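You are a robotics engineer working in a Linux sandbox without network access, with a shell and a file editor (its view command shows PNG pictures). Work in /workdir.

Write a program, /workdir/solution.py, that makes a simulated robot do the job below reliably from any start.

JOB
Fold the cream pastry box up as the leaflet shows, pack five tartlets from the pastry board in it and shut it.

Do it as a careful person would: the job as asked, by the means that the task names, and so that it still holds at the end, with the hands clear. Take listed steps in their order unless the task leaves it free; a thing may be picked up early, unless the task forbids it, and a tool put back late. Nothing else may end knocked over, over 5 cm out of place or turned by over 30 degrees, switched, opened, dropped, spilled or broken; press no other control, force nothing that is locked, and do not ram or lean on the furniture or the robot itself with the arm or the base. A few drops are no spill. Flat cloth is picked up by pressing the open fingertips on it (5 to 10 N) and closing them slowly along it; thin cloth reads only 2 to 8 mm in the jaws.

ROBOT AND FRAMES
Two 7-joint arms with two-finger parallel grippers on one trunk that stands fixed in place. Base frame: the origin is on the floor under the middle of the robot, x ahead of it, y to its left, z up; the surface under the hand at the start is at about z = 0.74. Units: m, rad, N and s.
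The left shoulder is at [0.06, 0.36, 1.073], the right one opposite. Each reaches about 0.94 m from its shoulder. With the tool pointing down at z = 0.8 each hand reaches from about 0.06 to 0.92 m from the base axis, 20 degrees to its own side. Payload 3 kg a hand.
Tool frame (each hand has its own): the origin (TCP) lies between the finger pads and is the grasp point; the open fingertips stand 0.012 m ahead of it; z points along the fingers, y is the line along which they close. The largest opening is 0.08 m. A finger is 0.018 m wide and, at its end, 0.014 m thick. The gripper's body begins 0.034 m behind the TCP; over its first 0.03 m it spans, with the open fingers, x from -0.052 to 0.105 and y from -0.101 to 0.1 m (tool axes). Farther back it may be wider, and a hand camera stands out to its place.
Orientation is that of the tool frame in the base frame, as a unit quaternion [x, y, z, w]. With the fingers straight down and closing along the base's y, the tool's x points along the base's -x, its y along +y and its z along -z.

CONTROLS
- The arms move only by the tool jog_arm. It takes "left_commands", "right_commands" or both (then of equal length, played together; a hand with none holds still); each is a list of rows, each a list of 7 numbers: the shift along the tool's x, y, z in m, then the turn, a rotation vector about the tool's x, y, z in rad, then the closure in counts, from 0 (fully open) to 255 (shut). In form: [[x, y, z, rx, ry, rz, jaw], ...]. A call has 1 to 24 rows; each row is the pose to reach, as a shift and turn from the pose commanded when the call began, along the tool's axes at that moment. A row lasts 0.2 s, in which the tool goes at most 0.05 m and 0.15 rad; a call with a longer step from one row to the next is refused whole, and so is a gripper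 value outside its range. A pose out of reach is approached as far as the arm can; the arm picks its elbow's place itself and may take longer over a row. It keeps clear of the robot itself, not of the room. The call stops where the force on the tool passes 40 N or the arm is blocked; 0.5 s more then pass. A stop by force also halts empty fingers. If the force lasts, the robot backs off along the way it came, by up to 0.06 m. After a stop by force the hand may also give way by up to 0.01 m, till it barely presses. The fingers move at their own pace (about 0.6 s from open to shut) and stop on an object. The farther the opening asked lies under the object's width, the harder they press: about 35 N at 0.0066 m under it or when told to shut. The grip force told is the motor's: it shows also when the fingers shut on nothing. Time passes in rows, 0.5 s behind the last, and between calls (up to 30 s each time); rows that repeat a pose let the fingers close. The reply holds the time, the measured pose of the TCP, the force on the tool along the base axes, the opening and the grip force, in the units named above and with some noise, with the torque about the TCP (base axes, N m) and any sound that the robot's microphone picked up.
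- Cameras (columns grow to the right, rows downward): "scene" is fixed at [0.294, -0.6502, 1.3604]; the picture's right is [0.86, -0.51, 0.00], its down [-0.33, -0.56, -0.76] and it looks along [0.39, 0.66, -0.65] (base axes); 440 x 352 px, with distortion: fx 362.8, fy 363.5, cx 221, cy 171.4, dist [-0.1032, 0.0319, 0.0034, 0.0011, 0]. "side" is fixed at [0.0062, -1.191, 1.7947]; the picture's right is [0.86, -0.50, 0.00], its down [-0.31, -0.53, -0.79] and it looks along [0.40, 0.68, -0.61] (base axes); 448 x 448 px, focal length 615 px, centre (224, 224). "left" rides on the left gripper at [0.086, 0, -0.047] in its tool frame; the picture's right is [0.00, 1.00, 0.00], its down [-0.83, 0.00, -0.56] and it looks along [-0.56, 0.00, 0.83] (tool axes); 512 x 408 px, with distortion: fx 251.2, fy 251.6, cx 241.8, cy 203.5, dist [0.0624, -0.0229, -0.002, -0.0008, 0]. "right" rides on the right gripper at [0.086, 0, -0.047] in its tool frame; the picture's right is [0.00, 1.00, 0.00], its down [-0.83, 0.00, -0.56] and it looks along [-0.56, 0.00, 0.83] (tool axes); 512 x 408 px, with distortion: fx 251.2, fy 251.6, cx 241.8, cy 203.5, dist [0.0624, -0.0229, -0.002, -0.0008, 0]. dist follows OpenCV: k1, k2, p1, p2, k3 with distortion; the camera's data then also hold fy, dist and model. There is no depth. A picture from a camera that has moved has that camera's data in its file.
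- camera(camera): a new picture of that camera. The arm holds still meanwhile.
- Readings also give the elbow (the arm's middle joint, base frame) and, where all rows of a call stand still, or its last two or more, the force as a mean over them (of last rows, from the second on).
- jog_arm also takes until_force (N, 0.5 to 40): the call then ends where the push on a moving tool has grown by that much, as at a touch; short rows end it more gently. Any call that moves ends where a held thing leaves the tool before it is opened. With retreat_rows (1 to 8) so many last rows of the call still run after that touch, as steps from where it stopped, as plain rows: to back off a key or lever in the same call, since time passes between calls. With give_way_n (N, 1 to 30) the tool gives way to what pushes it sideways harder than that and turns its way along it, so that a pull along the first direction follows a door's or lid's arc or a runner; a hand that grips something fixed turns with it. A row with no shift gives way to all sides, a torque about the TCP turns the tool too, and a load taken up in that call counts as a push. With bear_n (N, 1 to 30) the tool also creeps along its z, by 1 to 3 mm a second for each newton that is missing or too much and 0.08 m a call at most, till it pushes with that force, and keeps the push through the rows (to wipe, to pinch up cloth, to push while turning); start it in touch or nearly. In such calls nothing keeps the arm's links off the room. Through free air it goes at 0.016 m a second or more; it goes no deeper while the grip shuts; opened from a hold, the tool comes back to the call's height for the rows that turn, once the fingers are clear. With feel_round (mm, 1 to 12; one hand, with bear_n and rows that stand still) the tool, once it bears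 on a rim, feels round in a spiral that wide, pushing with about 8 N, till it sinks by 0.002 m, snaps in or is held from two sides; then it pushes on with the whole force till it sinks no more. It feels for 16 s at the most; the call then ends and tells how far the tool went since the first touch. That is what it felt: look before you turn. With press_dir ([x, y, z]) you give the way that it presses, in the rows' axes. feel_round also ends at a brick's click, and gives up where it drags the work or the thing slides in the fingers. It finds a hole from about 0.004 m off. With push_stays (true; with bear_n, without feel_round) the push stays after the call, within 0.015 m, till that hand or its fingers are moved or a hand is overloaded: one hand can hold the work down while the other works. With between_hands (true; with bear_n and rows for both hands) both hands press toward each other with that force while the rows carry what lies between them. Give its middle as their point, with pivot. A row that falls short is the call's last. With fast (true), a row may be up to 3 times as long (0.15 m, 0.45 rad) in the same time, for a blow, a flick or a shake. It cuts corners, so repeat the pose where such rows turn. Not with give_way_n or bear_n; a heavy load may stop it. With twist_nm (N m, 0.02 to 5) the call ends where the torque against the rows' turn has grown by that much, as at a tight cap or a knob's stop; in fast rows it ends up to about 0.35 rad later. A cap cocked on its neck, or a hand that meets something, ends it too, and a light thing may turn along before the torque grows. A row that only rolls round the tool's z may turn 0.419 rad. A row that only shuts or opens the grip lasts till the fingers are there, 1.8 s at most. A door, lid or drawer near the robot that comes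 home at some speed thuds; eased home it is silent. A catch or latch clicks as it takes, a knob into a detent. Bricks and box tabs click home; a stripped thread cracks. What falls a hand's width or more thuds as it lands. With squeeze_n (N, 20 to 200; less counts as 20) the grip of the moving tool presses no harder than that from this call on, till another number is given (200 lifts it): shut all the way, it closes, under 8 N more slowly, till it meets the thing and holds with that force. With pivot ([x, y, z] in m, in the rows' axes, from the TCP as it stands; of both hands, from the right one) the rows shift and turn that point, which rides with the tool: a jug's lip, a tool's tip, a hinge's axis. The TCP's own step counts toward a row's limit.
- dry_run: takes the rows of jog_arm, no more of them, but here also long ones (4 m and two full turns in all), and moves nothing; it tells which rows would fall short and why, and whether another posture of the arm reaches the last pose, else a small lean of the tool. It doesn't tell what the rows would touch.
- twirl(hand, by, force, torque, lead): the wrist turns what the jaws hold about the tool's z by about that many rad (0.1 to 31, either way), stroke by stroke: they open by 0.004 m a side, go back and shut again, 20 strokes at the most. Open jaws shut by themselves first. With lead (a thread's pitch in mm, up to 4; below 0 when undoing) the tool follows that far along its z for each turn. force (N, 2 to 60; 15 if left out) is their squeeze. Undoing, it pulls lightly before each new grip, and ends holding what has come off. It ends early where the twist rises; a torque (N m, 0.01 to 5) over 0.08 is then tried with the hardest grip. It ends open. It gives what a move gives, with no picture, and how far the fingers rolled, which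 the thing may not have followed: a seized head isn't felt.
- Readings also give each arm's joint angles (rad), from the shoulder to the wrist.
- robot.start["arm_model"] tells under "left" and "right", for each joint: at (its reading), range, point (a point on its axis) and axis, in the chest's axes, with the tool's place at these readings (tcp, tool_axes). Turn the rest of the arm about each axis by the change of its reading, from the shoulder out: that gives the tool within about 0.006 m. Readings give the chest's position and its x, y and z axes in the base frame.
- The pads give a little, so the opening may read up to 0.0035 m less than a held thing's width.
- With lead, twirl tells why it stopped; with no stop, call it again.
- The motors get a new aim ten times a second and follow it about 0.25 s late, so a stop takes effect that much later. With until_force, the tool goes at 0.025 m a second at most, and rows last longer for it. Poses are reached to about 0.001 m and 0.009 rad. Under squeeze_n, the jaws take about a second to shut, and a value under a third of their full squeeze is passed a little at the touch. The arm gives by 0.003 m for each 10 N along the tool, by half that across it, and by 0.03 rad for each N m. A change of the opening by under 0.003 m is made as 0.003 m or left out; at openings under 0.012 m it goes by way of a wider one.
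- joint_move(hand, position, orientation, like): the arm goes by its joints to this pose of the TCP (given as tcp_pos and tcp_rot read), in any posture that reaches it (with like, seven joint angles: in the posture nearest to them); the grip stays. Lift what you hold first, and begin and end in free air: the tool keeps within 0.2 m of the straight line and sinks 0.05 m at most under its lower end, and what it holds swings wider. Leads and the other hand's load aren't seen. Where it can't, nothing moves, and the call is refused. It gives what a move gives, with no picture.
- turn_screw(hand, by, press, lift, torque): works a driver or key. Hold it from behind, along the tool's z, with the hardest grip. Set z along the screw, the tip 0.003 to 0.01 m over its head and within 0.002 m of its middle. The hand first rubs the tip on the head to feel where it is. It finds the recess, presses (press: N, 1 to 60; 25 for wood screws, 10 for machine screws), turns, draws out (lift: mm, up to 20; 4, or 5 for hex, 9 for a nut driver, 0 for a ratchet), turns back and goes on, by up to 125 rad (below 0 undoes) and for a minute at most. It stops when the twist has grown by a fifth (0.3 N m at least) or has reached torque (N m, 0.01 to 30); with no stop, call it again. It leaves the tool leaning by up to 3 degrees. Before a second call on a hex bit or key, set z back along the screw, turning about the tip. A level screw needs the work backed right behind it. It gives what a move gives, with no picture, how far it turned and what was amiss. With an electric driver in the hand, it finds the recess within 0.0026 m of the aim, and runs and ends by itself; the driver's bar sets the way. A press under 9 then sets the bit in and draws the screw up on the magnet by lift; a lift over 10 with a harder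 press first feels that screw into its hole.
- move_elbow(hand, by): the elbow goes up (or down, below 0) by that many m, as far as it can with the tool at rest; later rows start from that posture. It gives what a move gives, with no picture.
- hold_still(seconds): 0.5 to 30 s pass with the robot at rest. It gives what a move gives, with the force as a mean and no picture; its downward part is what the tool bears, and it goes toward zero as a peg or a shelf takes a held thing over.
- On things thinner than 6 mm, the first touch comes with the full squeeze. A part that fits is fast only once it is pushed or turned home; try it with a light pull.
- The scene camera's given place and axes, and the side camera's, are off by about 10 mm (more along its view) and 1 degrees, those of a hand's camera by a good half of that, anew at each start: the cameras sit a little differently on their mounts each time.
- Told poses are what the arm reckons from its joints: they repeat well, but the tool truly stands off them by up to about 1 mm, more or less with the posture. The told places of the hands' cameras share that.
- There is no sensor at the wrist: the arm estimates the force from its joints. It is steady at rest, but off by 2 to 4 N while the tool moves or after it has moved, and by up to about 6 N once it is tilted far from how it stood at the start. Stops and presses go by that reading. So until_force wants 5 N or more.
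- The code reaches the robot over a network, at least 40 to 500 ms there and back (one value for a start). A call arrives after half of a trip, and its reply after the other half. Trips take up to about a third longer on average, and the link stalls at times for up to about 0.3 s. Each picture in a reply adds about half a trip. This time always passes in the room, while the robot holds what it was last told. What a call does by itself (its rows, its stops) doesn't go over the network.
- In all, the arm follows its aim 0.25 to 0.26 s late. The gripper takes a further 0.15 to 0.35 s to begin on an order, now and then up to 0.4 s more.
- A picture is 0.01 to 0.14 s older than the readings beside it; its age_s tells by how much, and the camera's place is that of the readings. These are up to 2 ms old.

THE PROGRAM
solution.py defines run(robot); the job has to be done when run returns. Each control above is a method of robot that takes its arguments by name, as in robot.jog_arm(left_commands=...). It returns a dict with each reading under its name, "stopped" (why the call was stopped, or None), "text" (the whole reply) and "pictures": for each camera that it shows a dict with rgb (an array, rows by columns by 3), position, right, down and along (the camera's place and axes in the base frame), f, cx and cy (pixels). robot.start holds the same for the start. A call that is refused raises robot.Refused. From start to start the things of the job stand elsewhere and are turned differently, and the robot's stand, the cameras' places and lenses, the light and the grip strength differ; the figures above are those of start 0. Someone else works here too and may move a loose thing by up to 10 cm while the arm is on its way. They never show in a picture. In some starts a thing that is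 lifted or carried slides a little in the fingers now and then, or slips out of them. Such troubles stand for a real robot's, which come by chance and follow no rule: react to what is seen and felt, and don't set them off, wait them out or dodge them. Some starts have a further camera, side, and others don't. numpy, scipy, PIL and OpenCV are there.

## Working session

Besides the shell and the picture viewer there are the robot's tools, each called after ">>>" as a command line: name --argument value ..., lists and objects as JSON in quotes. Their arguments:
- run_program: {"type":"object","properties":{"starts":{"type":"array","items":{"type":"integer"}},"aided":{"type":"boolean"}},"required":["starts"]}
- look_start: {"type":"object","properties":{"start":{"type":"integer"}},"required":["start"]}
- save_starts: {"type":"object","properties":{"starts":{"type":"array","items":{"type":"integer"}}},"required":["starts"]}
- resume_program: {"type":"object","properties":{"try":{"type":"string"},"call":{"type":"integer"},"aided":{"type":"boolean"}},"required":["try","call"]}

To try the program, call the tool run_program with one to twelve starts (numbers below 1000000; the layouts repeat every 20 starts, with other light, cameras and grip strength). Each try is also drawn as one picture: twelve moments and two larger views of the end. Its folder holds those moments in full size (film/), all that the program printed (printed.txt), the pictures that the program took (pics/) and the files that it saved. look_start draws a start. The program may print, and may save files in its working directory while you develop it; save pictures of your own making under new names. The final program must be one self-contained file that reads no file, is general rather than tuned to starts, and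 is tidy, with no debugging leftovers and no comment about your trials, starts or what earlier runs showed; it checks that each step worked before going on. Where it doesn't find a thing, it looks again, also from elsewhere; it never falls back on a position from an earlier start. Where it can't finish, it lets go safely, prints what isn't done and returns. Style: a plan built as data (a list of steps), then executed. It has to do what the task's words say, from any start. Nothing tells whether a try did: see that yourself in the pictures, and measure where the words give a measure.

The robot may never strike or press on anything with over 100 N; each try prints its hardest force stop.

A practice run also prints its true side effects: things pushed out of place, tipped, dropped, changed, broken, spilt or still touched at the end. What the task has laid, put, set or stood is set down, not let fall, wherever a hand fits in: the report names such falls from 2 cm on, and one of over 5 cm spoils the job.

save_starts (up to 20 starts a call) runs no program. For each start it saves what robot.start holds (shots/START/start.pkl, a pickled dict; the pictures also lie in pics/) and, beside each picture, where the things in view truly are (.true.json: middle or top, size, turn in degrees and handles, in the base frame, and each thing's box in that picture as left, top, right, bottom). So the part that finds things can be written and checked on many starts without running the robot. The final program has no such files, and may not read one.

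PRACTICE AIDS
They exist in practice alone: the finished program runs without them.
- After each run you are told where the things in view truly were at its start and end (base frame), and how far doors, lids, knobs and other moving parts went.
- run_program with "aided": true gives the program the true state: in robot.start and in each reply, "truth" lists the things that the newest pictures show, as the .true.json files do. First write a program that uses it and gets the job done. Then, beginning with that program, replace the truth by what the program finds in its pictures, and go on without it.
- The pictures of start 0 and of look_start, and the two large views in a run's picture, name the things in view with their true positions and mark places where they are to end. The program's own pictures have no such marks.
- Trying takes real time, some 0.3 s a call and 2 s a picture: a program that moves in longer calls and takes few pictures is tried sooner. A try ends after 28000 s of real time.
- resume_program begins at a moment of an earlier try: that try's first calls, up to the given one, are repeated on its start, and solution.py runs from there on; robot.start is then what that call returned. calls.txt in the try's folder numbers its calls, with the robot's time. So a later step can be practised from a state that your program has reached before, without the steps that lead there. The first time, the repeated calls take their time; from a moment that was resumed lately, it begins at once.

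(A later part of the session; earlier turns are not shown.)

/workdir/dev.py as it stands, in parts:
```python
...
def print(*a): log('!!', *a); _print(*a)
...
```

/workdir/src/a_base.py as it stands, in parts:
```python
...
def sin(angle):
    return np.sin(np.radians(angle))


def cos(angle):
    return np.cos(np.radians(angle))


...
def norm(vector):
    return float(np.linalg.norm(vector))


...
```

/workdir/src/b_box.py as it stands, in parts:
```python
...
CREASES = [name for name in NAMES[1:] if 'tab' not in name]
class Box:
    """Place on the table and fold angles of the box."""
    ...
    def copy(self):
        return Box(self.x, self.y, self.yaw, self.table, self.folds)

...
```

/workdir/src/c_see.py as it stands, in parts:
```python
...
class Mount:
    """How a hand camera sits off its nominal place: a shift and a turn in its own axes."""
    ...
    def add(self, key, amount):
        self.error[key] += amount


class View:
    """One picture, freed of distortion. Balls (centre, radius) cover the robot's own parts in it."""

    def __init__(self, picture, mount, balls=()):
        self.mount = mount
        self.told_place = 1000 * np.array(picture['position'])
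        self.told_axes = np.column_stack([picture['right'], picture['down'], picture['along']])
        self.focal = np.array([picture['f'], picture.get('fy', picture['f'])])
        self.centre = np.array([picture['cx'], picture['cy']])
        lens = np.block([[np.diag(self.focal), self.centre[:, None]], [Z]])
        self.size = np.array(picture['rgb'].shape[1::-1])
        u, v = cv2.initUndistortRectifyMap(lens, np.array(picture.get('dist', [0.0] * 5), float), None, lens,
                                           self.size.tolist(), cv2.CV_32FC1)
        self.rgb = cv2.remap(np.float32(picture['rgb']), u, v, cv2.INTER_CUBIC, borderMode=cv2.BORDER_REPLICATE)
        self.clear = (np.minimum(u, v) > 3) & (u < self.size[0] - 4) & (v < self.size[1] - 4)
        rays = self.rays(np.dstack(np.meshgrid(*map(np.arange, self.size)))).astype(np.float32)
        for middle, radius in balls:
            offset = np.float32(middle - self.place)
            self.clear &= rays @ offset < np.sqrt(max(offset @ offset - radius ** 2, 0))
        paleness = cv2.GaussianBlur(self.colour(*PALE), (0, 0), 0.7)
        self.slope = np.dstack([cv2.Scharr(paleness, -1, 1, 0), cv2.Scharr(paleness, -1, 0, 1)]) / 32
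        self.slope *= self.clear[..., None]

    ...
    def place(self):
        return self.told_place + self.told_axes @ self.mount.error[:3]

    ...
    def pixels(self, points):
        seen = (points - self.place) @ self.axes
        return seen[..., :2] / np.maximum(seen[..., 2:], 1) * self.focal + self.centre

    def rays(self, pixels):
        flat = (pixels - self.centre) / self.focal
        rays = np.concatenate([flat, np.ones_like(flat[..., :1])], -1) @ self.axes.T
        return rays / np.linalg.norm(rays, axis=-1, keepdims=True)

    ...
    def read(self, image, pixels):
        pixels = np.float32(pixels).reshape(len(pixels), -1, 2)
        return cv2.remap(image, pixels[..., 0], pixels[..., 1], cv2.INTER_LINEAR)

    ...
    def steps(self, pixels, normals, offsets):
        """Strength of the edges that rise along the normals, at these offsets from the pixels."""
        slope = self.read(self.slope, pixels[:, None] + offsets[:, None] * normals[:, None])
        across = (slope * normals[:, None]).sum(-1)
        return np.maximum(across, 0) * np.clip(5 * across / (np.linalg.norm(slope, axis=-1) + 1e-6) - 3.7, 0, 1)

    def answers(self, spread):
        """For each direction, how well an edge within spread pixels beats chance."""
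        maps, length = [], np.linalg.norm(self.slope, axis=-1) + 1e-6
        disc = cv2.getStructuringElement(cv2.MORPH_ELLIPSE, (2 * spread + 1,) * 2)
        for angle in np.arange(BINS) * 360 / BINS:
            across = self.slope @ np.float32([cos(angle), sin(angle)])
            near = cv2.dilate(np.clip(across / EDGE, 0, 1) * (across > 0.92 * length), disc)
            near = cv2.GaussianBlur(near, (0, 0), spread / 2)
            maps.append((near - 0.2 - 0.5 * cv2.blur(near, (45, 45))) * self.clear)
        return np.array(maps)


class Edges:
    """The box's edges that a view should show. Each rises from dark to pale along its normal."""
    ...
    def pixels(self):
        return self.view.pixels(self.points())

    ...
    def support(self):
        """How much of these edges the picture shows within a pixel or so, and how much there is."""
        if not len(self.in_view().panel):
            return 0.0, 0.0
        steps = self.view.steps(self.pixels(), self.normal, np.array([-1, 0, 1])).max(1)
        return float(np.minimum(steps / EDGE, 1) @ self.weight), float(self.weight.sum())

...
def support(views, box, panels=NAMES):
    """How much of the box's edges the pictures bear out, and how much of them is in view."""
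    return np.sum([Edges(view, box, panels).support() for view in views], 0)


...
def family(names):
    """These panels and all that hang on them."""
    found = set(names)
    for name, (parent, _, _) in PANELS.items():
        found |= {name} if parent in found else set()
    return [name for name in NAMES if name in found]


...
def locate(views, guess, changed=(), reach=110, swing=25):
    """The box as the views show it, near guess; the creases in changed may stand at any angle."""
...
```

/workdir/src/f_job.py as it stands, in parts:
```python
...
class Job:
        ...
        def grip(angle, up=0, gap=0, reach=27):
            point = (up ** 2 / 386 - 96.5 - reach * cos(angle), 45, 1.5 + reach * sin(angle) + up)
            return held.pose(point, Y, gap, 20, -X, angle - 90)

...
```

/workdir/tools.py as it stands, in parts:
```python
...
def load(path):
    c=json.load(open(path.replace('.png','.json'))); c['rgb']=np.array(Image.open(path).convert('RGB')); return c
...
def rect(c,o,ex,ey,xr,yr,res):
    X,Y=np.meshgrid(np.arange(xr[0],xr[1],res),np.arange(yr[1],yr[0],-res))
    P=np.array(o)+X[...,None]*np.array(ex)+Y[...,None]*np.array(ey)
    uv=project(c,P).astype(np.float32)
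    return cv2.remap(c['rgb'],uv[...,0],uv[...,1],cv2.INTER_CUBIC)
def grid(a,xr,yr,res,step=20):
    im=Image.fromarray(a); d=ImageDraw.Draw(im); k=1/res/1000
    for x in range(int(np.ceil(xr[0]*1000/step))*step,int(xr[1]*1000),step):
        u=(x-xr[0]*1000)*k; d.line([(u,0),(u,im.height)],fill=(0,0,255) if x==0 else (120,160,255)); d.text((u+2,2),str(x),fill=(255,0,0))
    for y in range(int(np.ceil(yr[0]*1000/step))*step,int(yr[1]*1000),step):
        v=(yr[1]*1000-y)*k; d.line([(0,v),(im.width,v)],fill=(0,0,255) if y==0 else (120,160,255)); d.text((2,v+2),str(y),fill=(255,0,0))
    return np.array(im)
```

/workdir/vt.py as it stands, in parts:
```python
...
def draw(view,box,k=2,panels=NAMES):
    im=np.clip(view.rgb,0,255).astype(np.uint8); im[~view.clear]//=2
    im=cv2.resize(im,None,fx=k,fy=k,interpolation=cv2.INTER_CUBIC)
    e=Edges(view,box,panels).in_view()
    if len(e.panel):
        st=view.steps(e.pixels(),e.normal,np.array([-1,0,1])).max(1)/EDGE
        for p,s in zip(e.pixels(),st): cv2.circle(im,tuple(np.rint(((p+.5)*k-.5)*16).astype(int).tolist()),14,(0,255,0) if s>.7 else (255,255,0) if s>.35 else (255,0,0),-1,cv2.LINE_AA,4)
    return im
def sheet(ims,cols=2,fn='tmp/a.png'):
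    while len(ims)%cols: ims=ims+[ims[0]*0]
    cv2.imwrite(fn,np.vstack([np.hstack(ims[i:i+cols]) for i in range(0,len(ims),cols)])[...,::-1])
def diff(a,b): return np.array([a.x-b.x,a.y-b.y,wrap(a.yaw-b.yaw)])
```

```bash
cd /workdir; awk '/^== 21/,/^== 22/' runs/056_start26/log.txt | cut -c1-200 | grep '^#'; awk '/^== 24/,/^== 25/' runs/056_start26/log.txt | cut -c1-200 | grep '^#' | head -16; ls runs/056_start26/pics | tail -60 | grep png | tr '\n' ' '; cat tools.py; python3 - <<E
import json
for l in open('runs/056_start26/views.txt'):
    j=json.loads(l)
    if 340<j['n']<412: print(j['n'],j['hand'],[[round(a) for a in t] for t in j['tarts']])
E
```

```text
#298 614s count_packed:1 l r |(623 -86 180)
#300 617s pick_tartlet:3 l |
#302 620s pick_tartlet:23 l |(622 -86 180)
#304 622s pick_tartlet:17 l |
#305 623s pick_tartlet:18 l |
#306 625s pick_tartlet:19 l g44.5/1.3 |
#307 626s pick_tartlet:21 l g44.5/2.1 |
#308 629s pack:15 l g44.5/1.7 r |(623 -86 180)
#310 632s pack:20 l g44.5/1.6 |
#311 636s pack:22 l |
#312 637s count_packed:1 l r |
#342 687s pick_tartlet:3 l |
#344 690s pick_tartlet:23 l |
#346 691s pick_tartlet:17 l |
#347 692s pick_tartlet:18 l |
#348 694s pick_tartlet:19 l |
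#349 696s pick_tartlet:21 l |
#350 698s let_go:2 still |
#351 699s let_go:11 l r |
#352 701s let_go:11 l r |
#353 703s let_go:11 l r |
#354 706s count_packed:1 l r |
#356 709s pick_tartlet:3 l |
#358 712s pick_tartlet:23 l |
#360 713s pick_tartlet:17 l |
#361 714s pick_tartlet:18 l |
#362 716s pick_tartlet:19 l g44.5/2.2 |
378_left.png 381_left.png 387_right.png 391_left.png 393_left.png 395_left.png 406_left.png 408_left.png 410_left.png 416_right.png 420_left.png 426_left.png 428_left.png 431_left.png 437_right.png 441_left.png 447_left.png 449_left.png 456_left.png 458_left.png 464_left.png 475_left.png 496_left.png 497_right.png 500_left.png 501_right.png 512_left.png 513_right.png 525_left.png 526_right.png import json, numpy as np, cv2
from PIL import Image, ImageDraw
def load(path):
    c=json.load(open(path.replace('.png','.json'))); c['rgb']=np.array(Image.open(path).convert('RGB')); return c
def project(c,P):
    P=np.asarray(P,float)-np.array(c['position']); x=P@np.array(c['right']); y=P@np.array(c['down']); z=P@np.array(c['along'])
    x=x/z;y=y/z
    k1,k2,p1,p2,k3=c.get('dist',[0]*5); r=x*x+y*y; g=1+k1*r+k2*r*r+k3*r**3
    u=x*g+2*p1*x*y+p2*(r+2*x*x); v=y*g+p1*(r+2*y*y)+2*p2*x*y
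    return np.stack([c['f']*u+c['cx'],c.get('fy',c['f'])*v+c['cy']],-1)
def rect(c,o,ex,ey,xr,yr,res):
    X,Y=np.meshgrid(np.arange(xr[0],xr[1],res),np.arange(yr[1],yr[0],-res))
    P=np.array(o)+X[...,None]*np.array(ex)+Y[...,None]*np.array(ey)
    uv=project(c,P).astype(np.float32)
    return cv2.remap(c['rgb'],uv[...,0],uv[...,1],cv2.INTER_CUBIC)
def grid(a,xr,yr,res,step=20):
    im=Image.fromarray(a); d=ImageDraw.Draw(im); k=1/res/1000
    for x in range(int(np.ceil(xr[0]*1000/step))*step,int(xr[1]*1000),step):
        u=(x-xr[0]*1000)*k; d.line([(u,0),(u,im.height)],fill=(0,0,255) if x==0 else (120,160,255)); d.text((u+2,2),str(x),fill=(255,0,0))
    for y in range(int(np.ceil(yr[0]*1000/step))*step,int(yr[1]*1000),step):
        v=(yr[1]*1000-y)*k; d.line([(0,v),(im.width,v)],fill=(0,0,255) if y==0 else (120,160,255)); d.text((2,v+2),str(y),fill=(255,0,0))
    return np.array(im)
341 left [[580, -124, 752], [665, -124, 752], [581, -52, 752], [809, 246, 761], [812, 155, 761]]
343 left [[580, -124, 752], [665, -124, 752], [581, -52, 752], [809, 246, 761], [812, 155, 761]]
345 left [[580, -124, 752], [665, -124, 752], [581, -52, 752], [809, 246, 761], [812, 155, 761]]
355 left [[580, -124, 752], [665, -124, 752], [581, -52, 752], [792, 211, 761], [812, 155, 761]]
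357 left [[580, -124, 752], [665, -124, 752], [581, -52, 752], [792, 211, 761], [812, 155, 761]]
359 left [[580, -124, 752], [665, -124, 752], [581, -52, 752], [792, 211, 761], [812, 155, 761]]
365 right [[580, -124, 752], [665, -124, 752], [581, -52, 752], [664, -52, 819], [812, 155, 761]]
369 left [[580, -124, 752], [665, -124, 752], [581, -52, 752], [665, -52, 752], [812, 155, 761]]
375 left [[580, -124, 752], [665, -124, 752], [581, -52, 752], [665, -52, 752], [812, 155, 761]]
377 left [[580, -124, 752], [665, -124, 752], [581, -52, 752], [665, -52, 752], [812, 155, 761]]
379 left [[580, -124, 752], [665, -124, 752], [581, -52, 752], [665, -52, 752], [812, 155, 761]]
385 right [[580, -124, 752], [665, -124, 752], [581, -52, 752], [665, -52, 752], [621, -87, 818]]
389 left [[580, -124, 752], [665, -124, 752], [581, -52, 752], [665, -52, 752], [623, -88, 752]]
395 left [[580, -124, 752], [665, -124, 752], [581, -52, 752], [665, -52, 752], [623, -88, 752]]
397 left [[580, -124, 752], [665, -124, 752], [581, -52, 752], [665, -52, 752], [623, -88, 752]]
403 left [[580, -124, 752], [665, -124, 752], [581, -52, 752], [665, -52, 752], [623, -88, 752]]
405 left [[580, -124, 752], [665, -124, 752], [581, -52, 752], [665, -52, 752], [623, -88, 752]]
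411 left [[580, -124, 752], [665, -124, 752], [581, -52, 752], [665, -52, 752], [623, -88, 752]]
```

```bash
cd /workdir; ls runs/056_start26/pics | grep -c png; wc -l runs/056_start26/views.txt; ls runs/056_start26/pics | head -12; cat runs/056_start26/pics/441_left.json | head -c 600; echo; sed -n '1,8p' runs/056_start26/calls.txt; tail -3 runs/056_start26/calls.txt; ls runs/056_start26/pics | grep png | tr '\n' ' '
```

```text
103
99 runs/056_start26/views.txt
000_left.json
000_left.png
000_right.json
000_right.png
000_scene.json
000_scene.png
000_side.json
000_side.png
002_left.json
002_left.png
003_right.json
003_right.png
{"position": [0.6229, -0.0433, 0.9744], "right": [1.0, 0.0037, -0.0003], "down": [0.0032, -0.8299, 0.558], "along": [0.0018, -0.558, -0.8299], "f": 251.2, "cx": 241.8, "cy": 203.5, "fy": 251.6, "dist": [0.0624, -0.0229, -0.002, -0.0008, 0], "model": "radial", "age_s": 0.039}
1 1.4 s jog_arm
2 1.6 s camera
3 1.9 s camera
4 6.1 s joint_move
5 9.4 s joint_move
6 11.9 s jog_arm
7 12.1 s camera
8 14.4 s jog_arm
478 940.2 s jog_arm
479 942.4 s jog_arm
480 944.9 s jog_arm
000_left.png 000_right.png 000_scene.png 000_side.png 002_left.png 003_right.png 009_right.png 016_right.png 024_right.png 032_right.png 040_right.png 048_right.png 058_right.png 066_right.png 073_right.png 075_right.png 078_right.png 080_right.png 083_right.png 088_left.png 090_left.png 092_left.png 097_right.png 102_right.png 112_left.png 113_right.png 118_right.png 133_left.png 134_right.png 138_right.png 147_left.png 148_right.png 152_right.png 161_left.png 162_right.png 165_right.png 179_left.png 180_right.png 183_right.png 196_left.png 197_right.png 200_left.png 213_left.png 214_right.png 217_left.png 229_left.png 230_right.png 241_left.png 270_left.png 271_right.png 277_left.png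 278_right.png 285_left.png 286_right.png 303_left.png 304_right.png 314_left.png 315_right.png 325_left.png 326_right.png 335_left.png 336_right.png 344_left.png 345_right.png 347_left.png 349_left.png 351_left.png 357_right.png 362_left.png 364_left.png 366_left.png 372_right.png 376_left.png 378_left.png 381_left.png 387_right.png 391_left.png 393_left.png 395_left.png 406_left.png 408_left.png 410_left.png 416_right.png 420_left.png 426_left.png 428_left.png 431_left.png 437_right.png 441_left.png 447_left.png 449_left.png 456_left.png 458_left.png 464_left.png 475_left.png 496_left.png 497_right.png 500_left.png 501_right.png 512_left.png 513_right.png 525_left.png 526_right.png 
```

```bash
cd /workdir; cat >> vt.py <<'E'
def records(run):
    R=[json.loads(l) for l in open(f'runs/{run}/views.txt')]
    F=[f for f in sorted(glob.glob(f'runs/{run}/pics/*.png'),key=lambda f:int(f.split('/')[-1].split('_')[0])) if '/000_' not in f][-len(R):]
    for r,f in zip(R,F): r['file']=f; assert r['hand'] in f.split('/')[-1]
    return {r['n']:r for r in R}
def view_of(r):
    m=Mount(); m.error[:]=r['mount']; return View(load(r['file']),m,[(np.array(b[:3]),b[3]) for b in r['balls']])
def looks(run): return [json.loads(l) for l in open(f'runs/{run}/looks.txt')]
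E
cat > v6.py <<'E'
exec(open('vt.py').read())
R=records('056_start26')
ims=[]
for n in (369,389,385,359): 
    v=view_of(R[n]); ims.append(draw(v,Box(**R[n]['true']),k=1.25))
sheet(ims)
E
python3 v6.py
```

```text
(no output)
```

View /workdir/tmp/a.png

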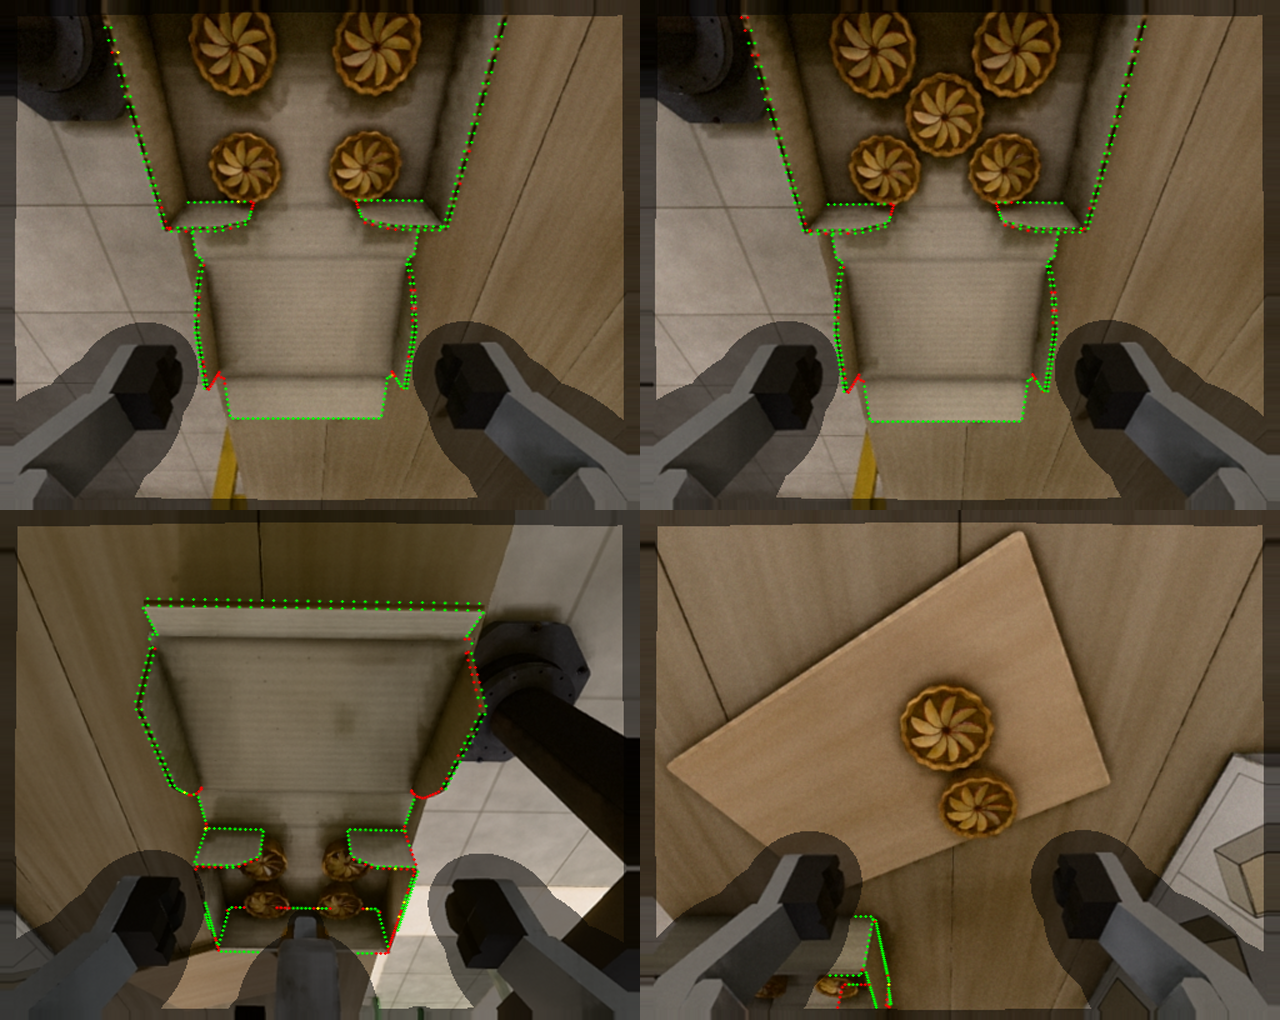

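```bash
cd /workdir; cat > v6.py <<'E'
exec(open('vt.py').read())
R=records('056_start26')
ims=[]
for n in (442,443,421,411): 
    v=view_of(R[n]); ims.append(draw(v,Box(**R[n]['true']),k=1.1))
sheet(ims)
E
python3 v6.py
```

```text
(no output)
```

View /workdir/tmp/a.png

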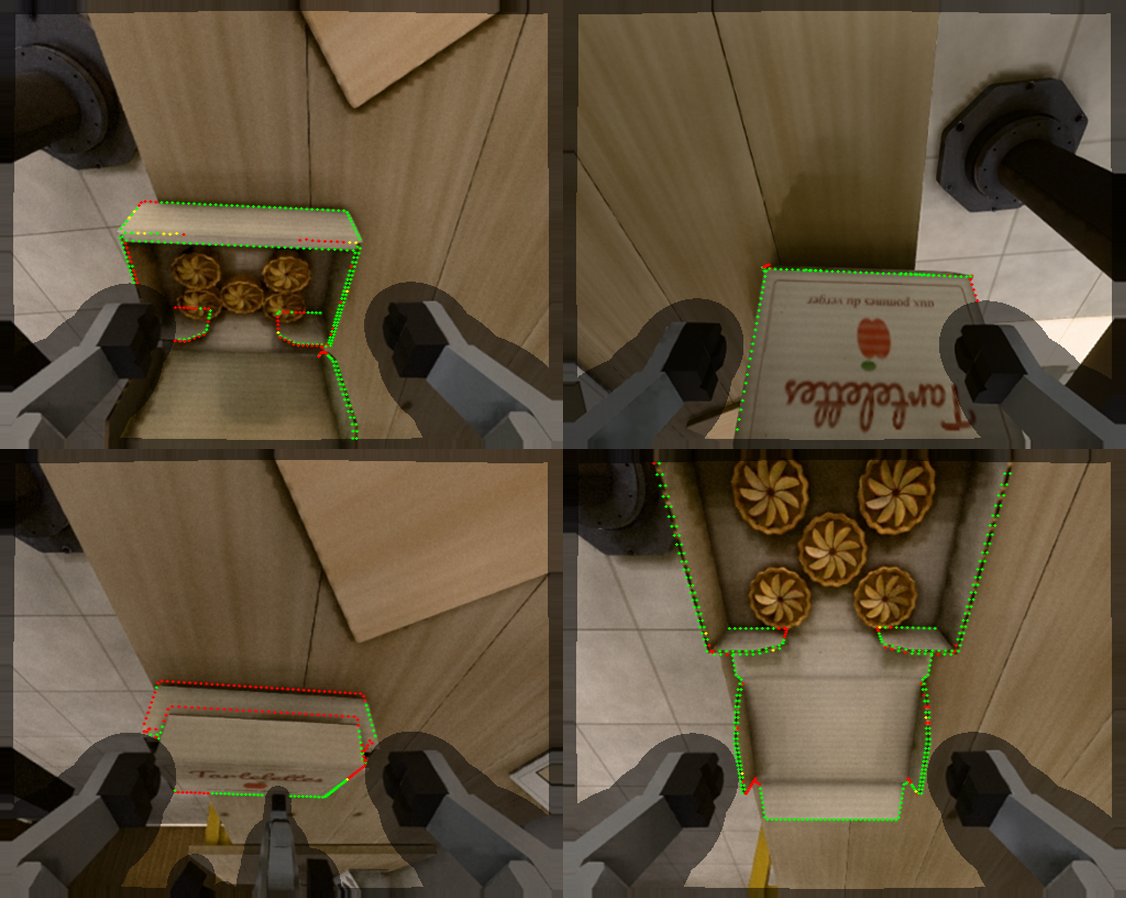

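```bash
cd /workdir; cat > v7.py <<'E'
exec(open('vt.py').read())
R=records('056_start26'); L=[l for l in looks('056_start26') if l['changed']]
l=L[0]; V=[view_of(R[n]) for n in l['views']]; T=Box(**l['true'])
print(l['step'],l['guess']['folds']['near side'])
for a in range(0,115,3):
    T.folds['near side']=a; print(a,[np.round(Edges(v,T,family(['near side'])).support()).tolist() for v in V],end='; ')
T=Box(**l['true']); U=T.copy(); U.folds['near side']=113
sheet([draw(v,b,k=1.1) for b in (T,U) for v in V])
E
python3 v7.py
```

```text
raise the near side 40.0
0 [[11.0, 68.0], [16.0, 84.0]]; 3 [[12.0, 68.0], [17.0, 81.0]]; 6 [[12.0, 67.0], [19.0, 80.0]]; 9 [[14.0, 66.0], [21.0, 78.0]]; 12 [[14.0, 66.0], [22.0, 77.0]]; 15 [[15.0, 65.0], [25.0, 77.0]]; 18 [[12.0, 65.0], [27.0, 75.0]]; 21 [[13.0, 64.0], [27.0, 74.0]]; 24 [[15.0, 64.0], [28.0, 74.0]]; 27 [[16.0, 63.0], [28.0, 73.0]]; 30 [[16.0, 63.0], [29.0, 73.0]]; 33 [[17.0, 63.0], [29.0, 72.0]]; 36 [[19.0, 62.0], [30.0, 72.0]]; 39 [[20.0, 63.0], [31.0, 71.0]]; 42 [[21.0, 62.0], [31.0, 72.0]]; 45 [[19.0, 63.0], [32.0, 71.0]]; 48 [[18.0, 63.0], [33.0, 71.0]]; 51 [[16.0, 62.0], [32.0, 72.0]]; 54 [[12.0, 62.0], [27.0, 72.0]]; 57 [[13.0, 64.0], [27.0, 74.0]]; 60 [[13.0, 65.0], [27.0, 74.0]]; 63 [[13.0, 68.0], [26.0, 76.0]]; 66 [[14.0, 71.0], [24.0, 81.0]]; 69 [[13.0, 77.0], [23.0, 89.0]]; 72 [[12.0, 78.0], [22.0, 97.0]]; 75 [[11.0, 79.0], [19.0, 102.0]]; 78 [[12.0, 80.0], [16.0, 104.0]]; 81 [[11.0, 82.0], [12.0, 107.0]]; 84 [[12.0, 86.0], [11.0, 108.0]]; 87 [[11.0, 88.0], [11.0, 108.0]]; 90 [[11.0, 92.0], [12.0, 108.0]]; 93 [[11.0, 97.0], [12.0, 108.0]]; 96 [[9.0, 104.0], [14.0, 107.0]]; 99 [[11.0, 106.0], [14.0, 107.0]]; 102 [[12.0, 106.0], [15.0, 106.0]]; 105 [[14.0, 105.0], [16.0, 105.0]]; 108 [[15.0, 77.0], [24.0, 102.0]];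 111 [[13.0, 23.0], [11.0, 26.0]]; 114 [[16.0, 23.0], [15.0, 23.0]]; 
```

View /workdir/tmp/a.png

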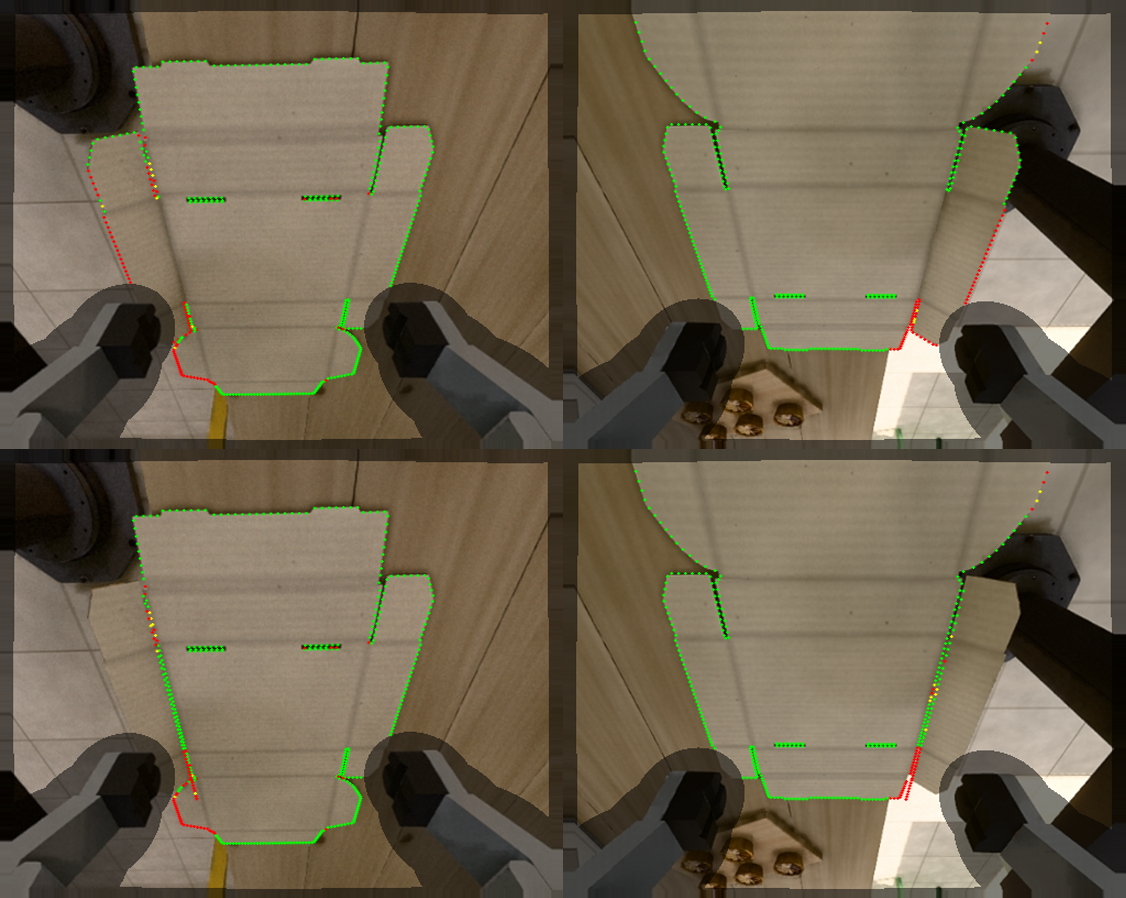

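```bash
cd /workdir; python3 - <<'E'
import re
s=open('src/c_see.py').read()
s=s.replace('''    """One picture, freed of distortion. Balls (centre, radius) cover the robot's own parts in it."""

    def __init__(self, picture, mount, balls=()):''','''    """One picture, freed of distortion. Balls (centre, radius) cover the robot's own parts in it.

    brink is x and z of the table's near edge: the floor beyond it may be paler or darker than the card.
    """

    def __init__(self, picture, mount, balls=(), brink=None):''')
s=s.replace('''        paleness = cv2.GaussianBlur(''','''        self.floor = np.zeros(self.clear.shape, np.float32)
        if brink:
            self.floor += rays[..., 0] * (self.place[2] - brink[1]) < rays[..., 2] * (self.place[0] - brink[0])
        paleness = cv2.GaussianBlur(''')
s=s.replace('''        slope = self.read(self.slope, pixels[:, None] + offsets[:, None] * normals[:, None])
        across = (slope * normals[:, None]).sum(-1)
        return np.maximum(across, 0) * np.clip(5 * across / (np.linalg.norm(slope, axis=-1) + 1e-6) - 3.7, 0, 1)
''','''        slope = self.read(self.slope, pixels[:, None] + offsets[:, None] * normals[:, None])
        across = (slope * normals[:, None]).sum(-1)
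        across = np.maximum(across, -across * self.read(self.floor, pixels))
        return across * np.clip(5 * across / (np.linalg.norm(slope, axis=-1) + 1e-6) - 3.7, 0, 1)
''')
s=s.replace('''            across = self.slope @ np.float32([cos(angle), sin(angle)])
''','''            across = self.slope @ np.float32([cos(angle), sin(angle)])
            across = np.maximum(across, -across * self.floor)
''')
open('src/c_see.py','w').write(s)
s=open('vt.py').read()
s=s.replace("def view_of(r):","EDGES={0:415,1:406,2:462,4:467,6:506,8:448,9:504,11:502,12:515,15:510,16:411,17:458,19:496}\ndef view_of(r):").replace("for b in r['balls']])","for b in r['balls']],(r.get('edge') or EDGES[int(r['file'].split('start')[1].split('/')[0])%20],740))")
open('vt.py','w').write(s)
E
cat > v7.py <<'E'
exec(open('vt.py').read())
def short(n): return ''.join(w[0] for w in n.split()).upper() if ' ' in n else n
for run in sys.argv[1:]:
  R=records(run)
  for l in looks(run):
    if not l['changed'] or not l['views'] or not l['true']: continue
    V=[view_of(R[n]) for n in l['views']]; T=Box(**l['true']); t=time.time()
    b=locate(V,Box(**l['guess']),l['changed'],122,25); s=support(V,b)
    print(run[4:],l['step'][:24],l['views'],np.round(diff(b,T),1),f'{s[0]/s[1]:.2f}/{s[0]:.0f}',*[f'{short(n)}={b.folds[n]:.0f}/{T.folds[n]:.0f}' for n in CREASES if n in l['changed'] or abs(b.folds[n]-T.folds[n])>5],f'{time.time()-t:.1f}s')
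E
python3 v7.py 056_start26
```

```text
start26 raise the near side [88, 89] [0.2 0.4 0.1] 0.93/627 NS=37/39 0.9s
start26 raise the far side [106, 107] [0.1 0.  0.1] 0.92/606 FS=37/40 0.9s
start26 fold the far side up [118, 119] [0.5 0.7 0.1] 0.88/597 NS=30/39 FS=79/79 0.8s
start26 fold the near side up [130, 131] [0.2 0.4 0.1] 0.92/648 NS=80/79 0.9s
start26 fold the near back ear i [145, 146] [0.1 0.3 0.1] 0.92/672 NBE=90/90 1.0s
start26 fold the far back ear in [160, 161] [0.2 0.5 0.1] 0.93/677 FBE=92/92 1.1s
start26 fold the near front ear  [175, 176] [0.2 0.7 0. ] 0.89/649 NFE=90/90 1.1s
start26 fold the far front ear i [190, 191] [ 0.4  0.6 -0. ] 0.91/653 FFE=91/90 1.2s
start26 raise the front wall and [201] [ 0.8  0.3 -0.2] 0.83/266 FW=45/43 0.6s
start26 raise the front wall and [228, 229] [ 2.1 -0.5 -0.3] 0.76/528 FS=76/90 NBE=95/90 FW=90/90 WT=96/80 IW=93/99 1.4s
start26 press the tabs into thei [234, 235] [ 0.2 -0.   0.1] 0.85/601 NFE=81/90 FFE=83/90 FW=90/89 WT=88/86 IW=103/93 1.5s
start26 move the tray within rea [242, 243] [ 0.2 -0.2  0.1] 0.91/581 NFE=84/90 FW=89/89 WT=74/86 IW=105/93 1.1s
start26 crease the back wall and [258, 259] [0.1 0.3 0.5] 0.91/597 NFE=83/90 WT=78/86 BW=5/5 lid=5/5 1.3s
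start26 fold the far wing in [268, 269] [-0.  -0.4 -0.2] 0.86/654 NFE=83/90 WT=95/86 FW=90/91 1.3s
start26 fold the near wing in [278, 279] [0.1 0.4 0.4] 0.89/623 NFE=101/90 WT=79/86 IW=99/93 NW=87/91 1.4s
start26 fold the flap in [288, 289] [ 0.1 -0.1  0.5] 0.87/656 NFE=101/90 FFE=84/90 flap=48/48 1.4s
start26 move the tray wholly ont [296, 297] [-0.1  0.3  0.3] 0.82/632 FW=90/89 WT=94/86 1.4s
start26 shut the lid [442, 443] [-0.3 -4.1 -2.7] 0.57/204 NS=78/90 NBE=80/89 FBE=101/89 FW=83/89 BW=88/52 lid=90/55 flap=45/36 NW=99/88 1.3s
start26 shut the lid [445, 446] [0.6 0.3 0.6] 0.85/292 FFE=96/90 FBE=81/89 WT=97/86 BW=50/52 lid=55/55 1.3s
start26 shut the lid [457, 458] [1.  0.3 0.4] 0.82/265 NFE=101/90 NBE=83/89 WT=97/86 BW=50/52 lid=59/55 1.3s
start26 shut the lid [469, 470] [1.  0.1 0.1] 0.81/317 NFE=83/90 FFE=84/90 FBE=85/92 WT=97/86 BW=51/52 lid=55/55 NW=93/87 1.3s
```

```bash
cd /workdir; ls shots | head -30 | tr '\n' ' '; ls shots/6 shots/6/pics; python3 - <<'E'
import json,glob
for s in range(20):
    T={}
    tarts=set()
    for f in glob.glob(f'shots/{s}/pics/*.true.json')+glob.glob(f'shots/{s}/*.true.json'):
        j=json.load(open(f)); j=j if isinstance(j,list) else j.get('things',j)
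        for t in j:
            if t['name']=='tartlet': tarts.add(tuple(round(a*1000) for a in t['centre'][:2]))
            elif not t['name'].startswith('cream pastry box '): T[t['name']]=t
    if s==6: print(T)
    print(s,[(n[:7],[round(a*1000) for a in t.get('centre',t.get('top',[0,0,0]))[:2]],t.get('yaw')) for n,t in T.items()],max(tarts))
E
```

```text
0 1 10 11 12 13 14 15 16 17 18 19 2 3 4 5 6 7 8 9 shots/6:
pics
start.pkl

shots/6/pics:
000_left.json
000_left.png
000_left.true.json
000_right.json
000_right.png
000_right.true.json
000_scene.json
000_scene.png
000_scene.true.json
000_side.json
000_side.png
000_side.true.json
0 [('cream p', [665, -58], 169.0)] (717, 164)
1 [('cream p', [592, -176], 169.0), ('pastry ', [642, 241], -113.0)] (704, 171)
2 [('cream p', [658, -160], -180.0), ('pastry ', [690, 264], 157.0)] (743, 287)
3 [('cream p', [682, -168], 178.0), ('pastry ', [640, 102], -85.0)] (727, 69)
4 [('cream p', [680, -269], 143.0), ('pastry ', [644, 122], -52.0)] (735, 142)
5 [('cream p', [699, -12], -170.0)] (805, 348)
{'cream pastry box': {'name': 'cream pastry box', 'centre': [0.706, -0.226, 0.741], 'size': [0.193, 0.148, 0.003], 'yaw': 119.0, 'tilt': 0, 'foot_top_z': [0.74, 0.743], 'box': [-34, 171, 69, 274]}}
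6 [('cream p', [706, -226], 119.0)] (812, 155)
7 [('cream p', [692, -195], 140.0), ('pastry ', [582, 140], -124.0)] (639, 149)
8 [('cream p', [635, -189], -125.0), ('pastry ', [662, 274], 109.0)] (728, 339)
9 [('cream p', [681, -176], -178.0), ('pastry ', [720, 187], 64.0)] (813, 187)
10 [('cream p', [695, -199], 164.0), ('pastry ', [736, 210], 176.0)] (780, 248)
11 [('cream p', [693, -293], -163.0)] (777, 153)
12 [('cream p', [698, -251], -173.0)] (826, 176)
13 [('cream p', [631, -102], 162.0)] (749, 231)
14 [('cream p', [679, -44], 176.0)] (680, 289)
15 [('cream p', [684, -161], -151.0)] (819, 282)
16 [('cream p', [557, -168], 165.0), ('pastry ', [644, 173], -86.0)] (731, 139)
17 [('cream p', [642, -57], 144.0)] (745, 205)
18 [('cream p', [638, -123], -162.0), ('pastry ', [689, 235], -18.0)] (753, 302)
19 [('cream p', [678, -194], 171.0)] (815, 263)
```

```bash
cd /workdir; cat > v8.py <<'E'
from tools import *
import os
ims=[]
for s in (6,9,12,15,19,10,5,11):
    c=load(f'shots/{s}/pics/000_scene.png')
    a=rect(c,(0,0,0.74),(1,0,0),(0,1,0),(0.6,1.08),(-0.3,0.42),0.0016)
    ims.append(cv2.putText(grid(a,(0.6,1.08),(-0.3,0.42),0.0016,100),str(s),(5,440),0,0.8,(255,255,0),2))
cv2.imwrite('tmp/a.png',np.vstack([np.hstack(ims[:4]),np.hstack(ims[4:])])[...,::-1])
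E
python3 v8.py
```

```text
(no output)
```

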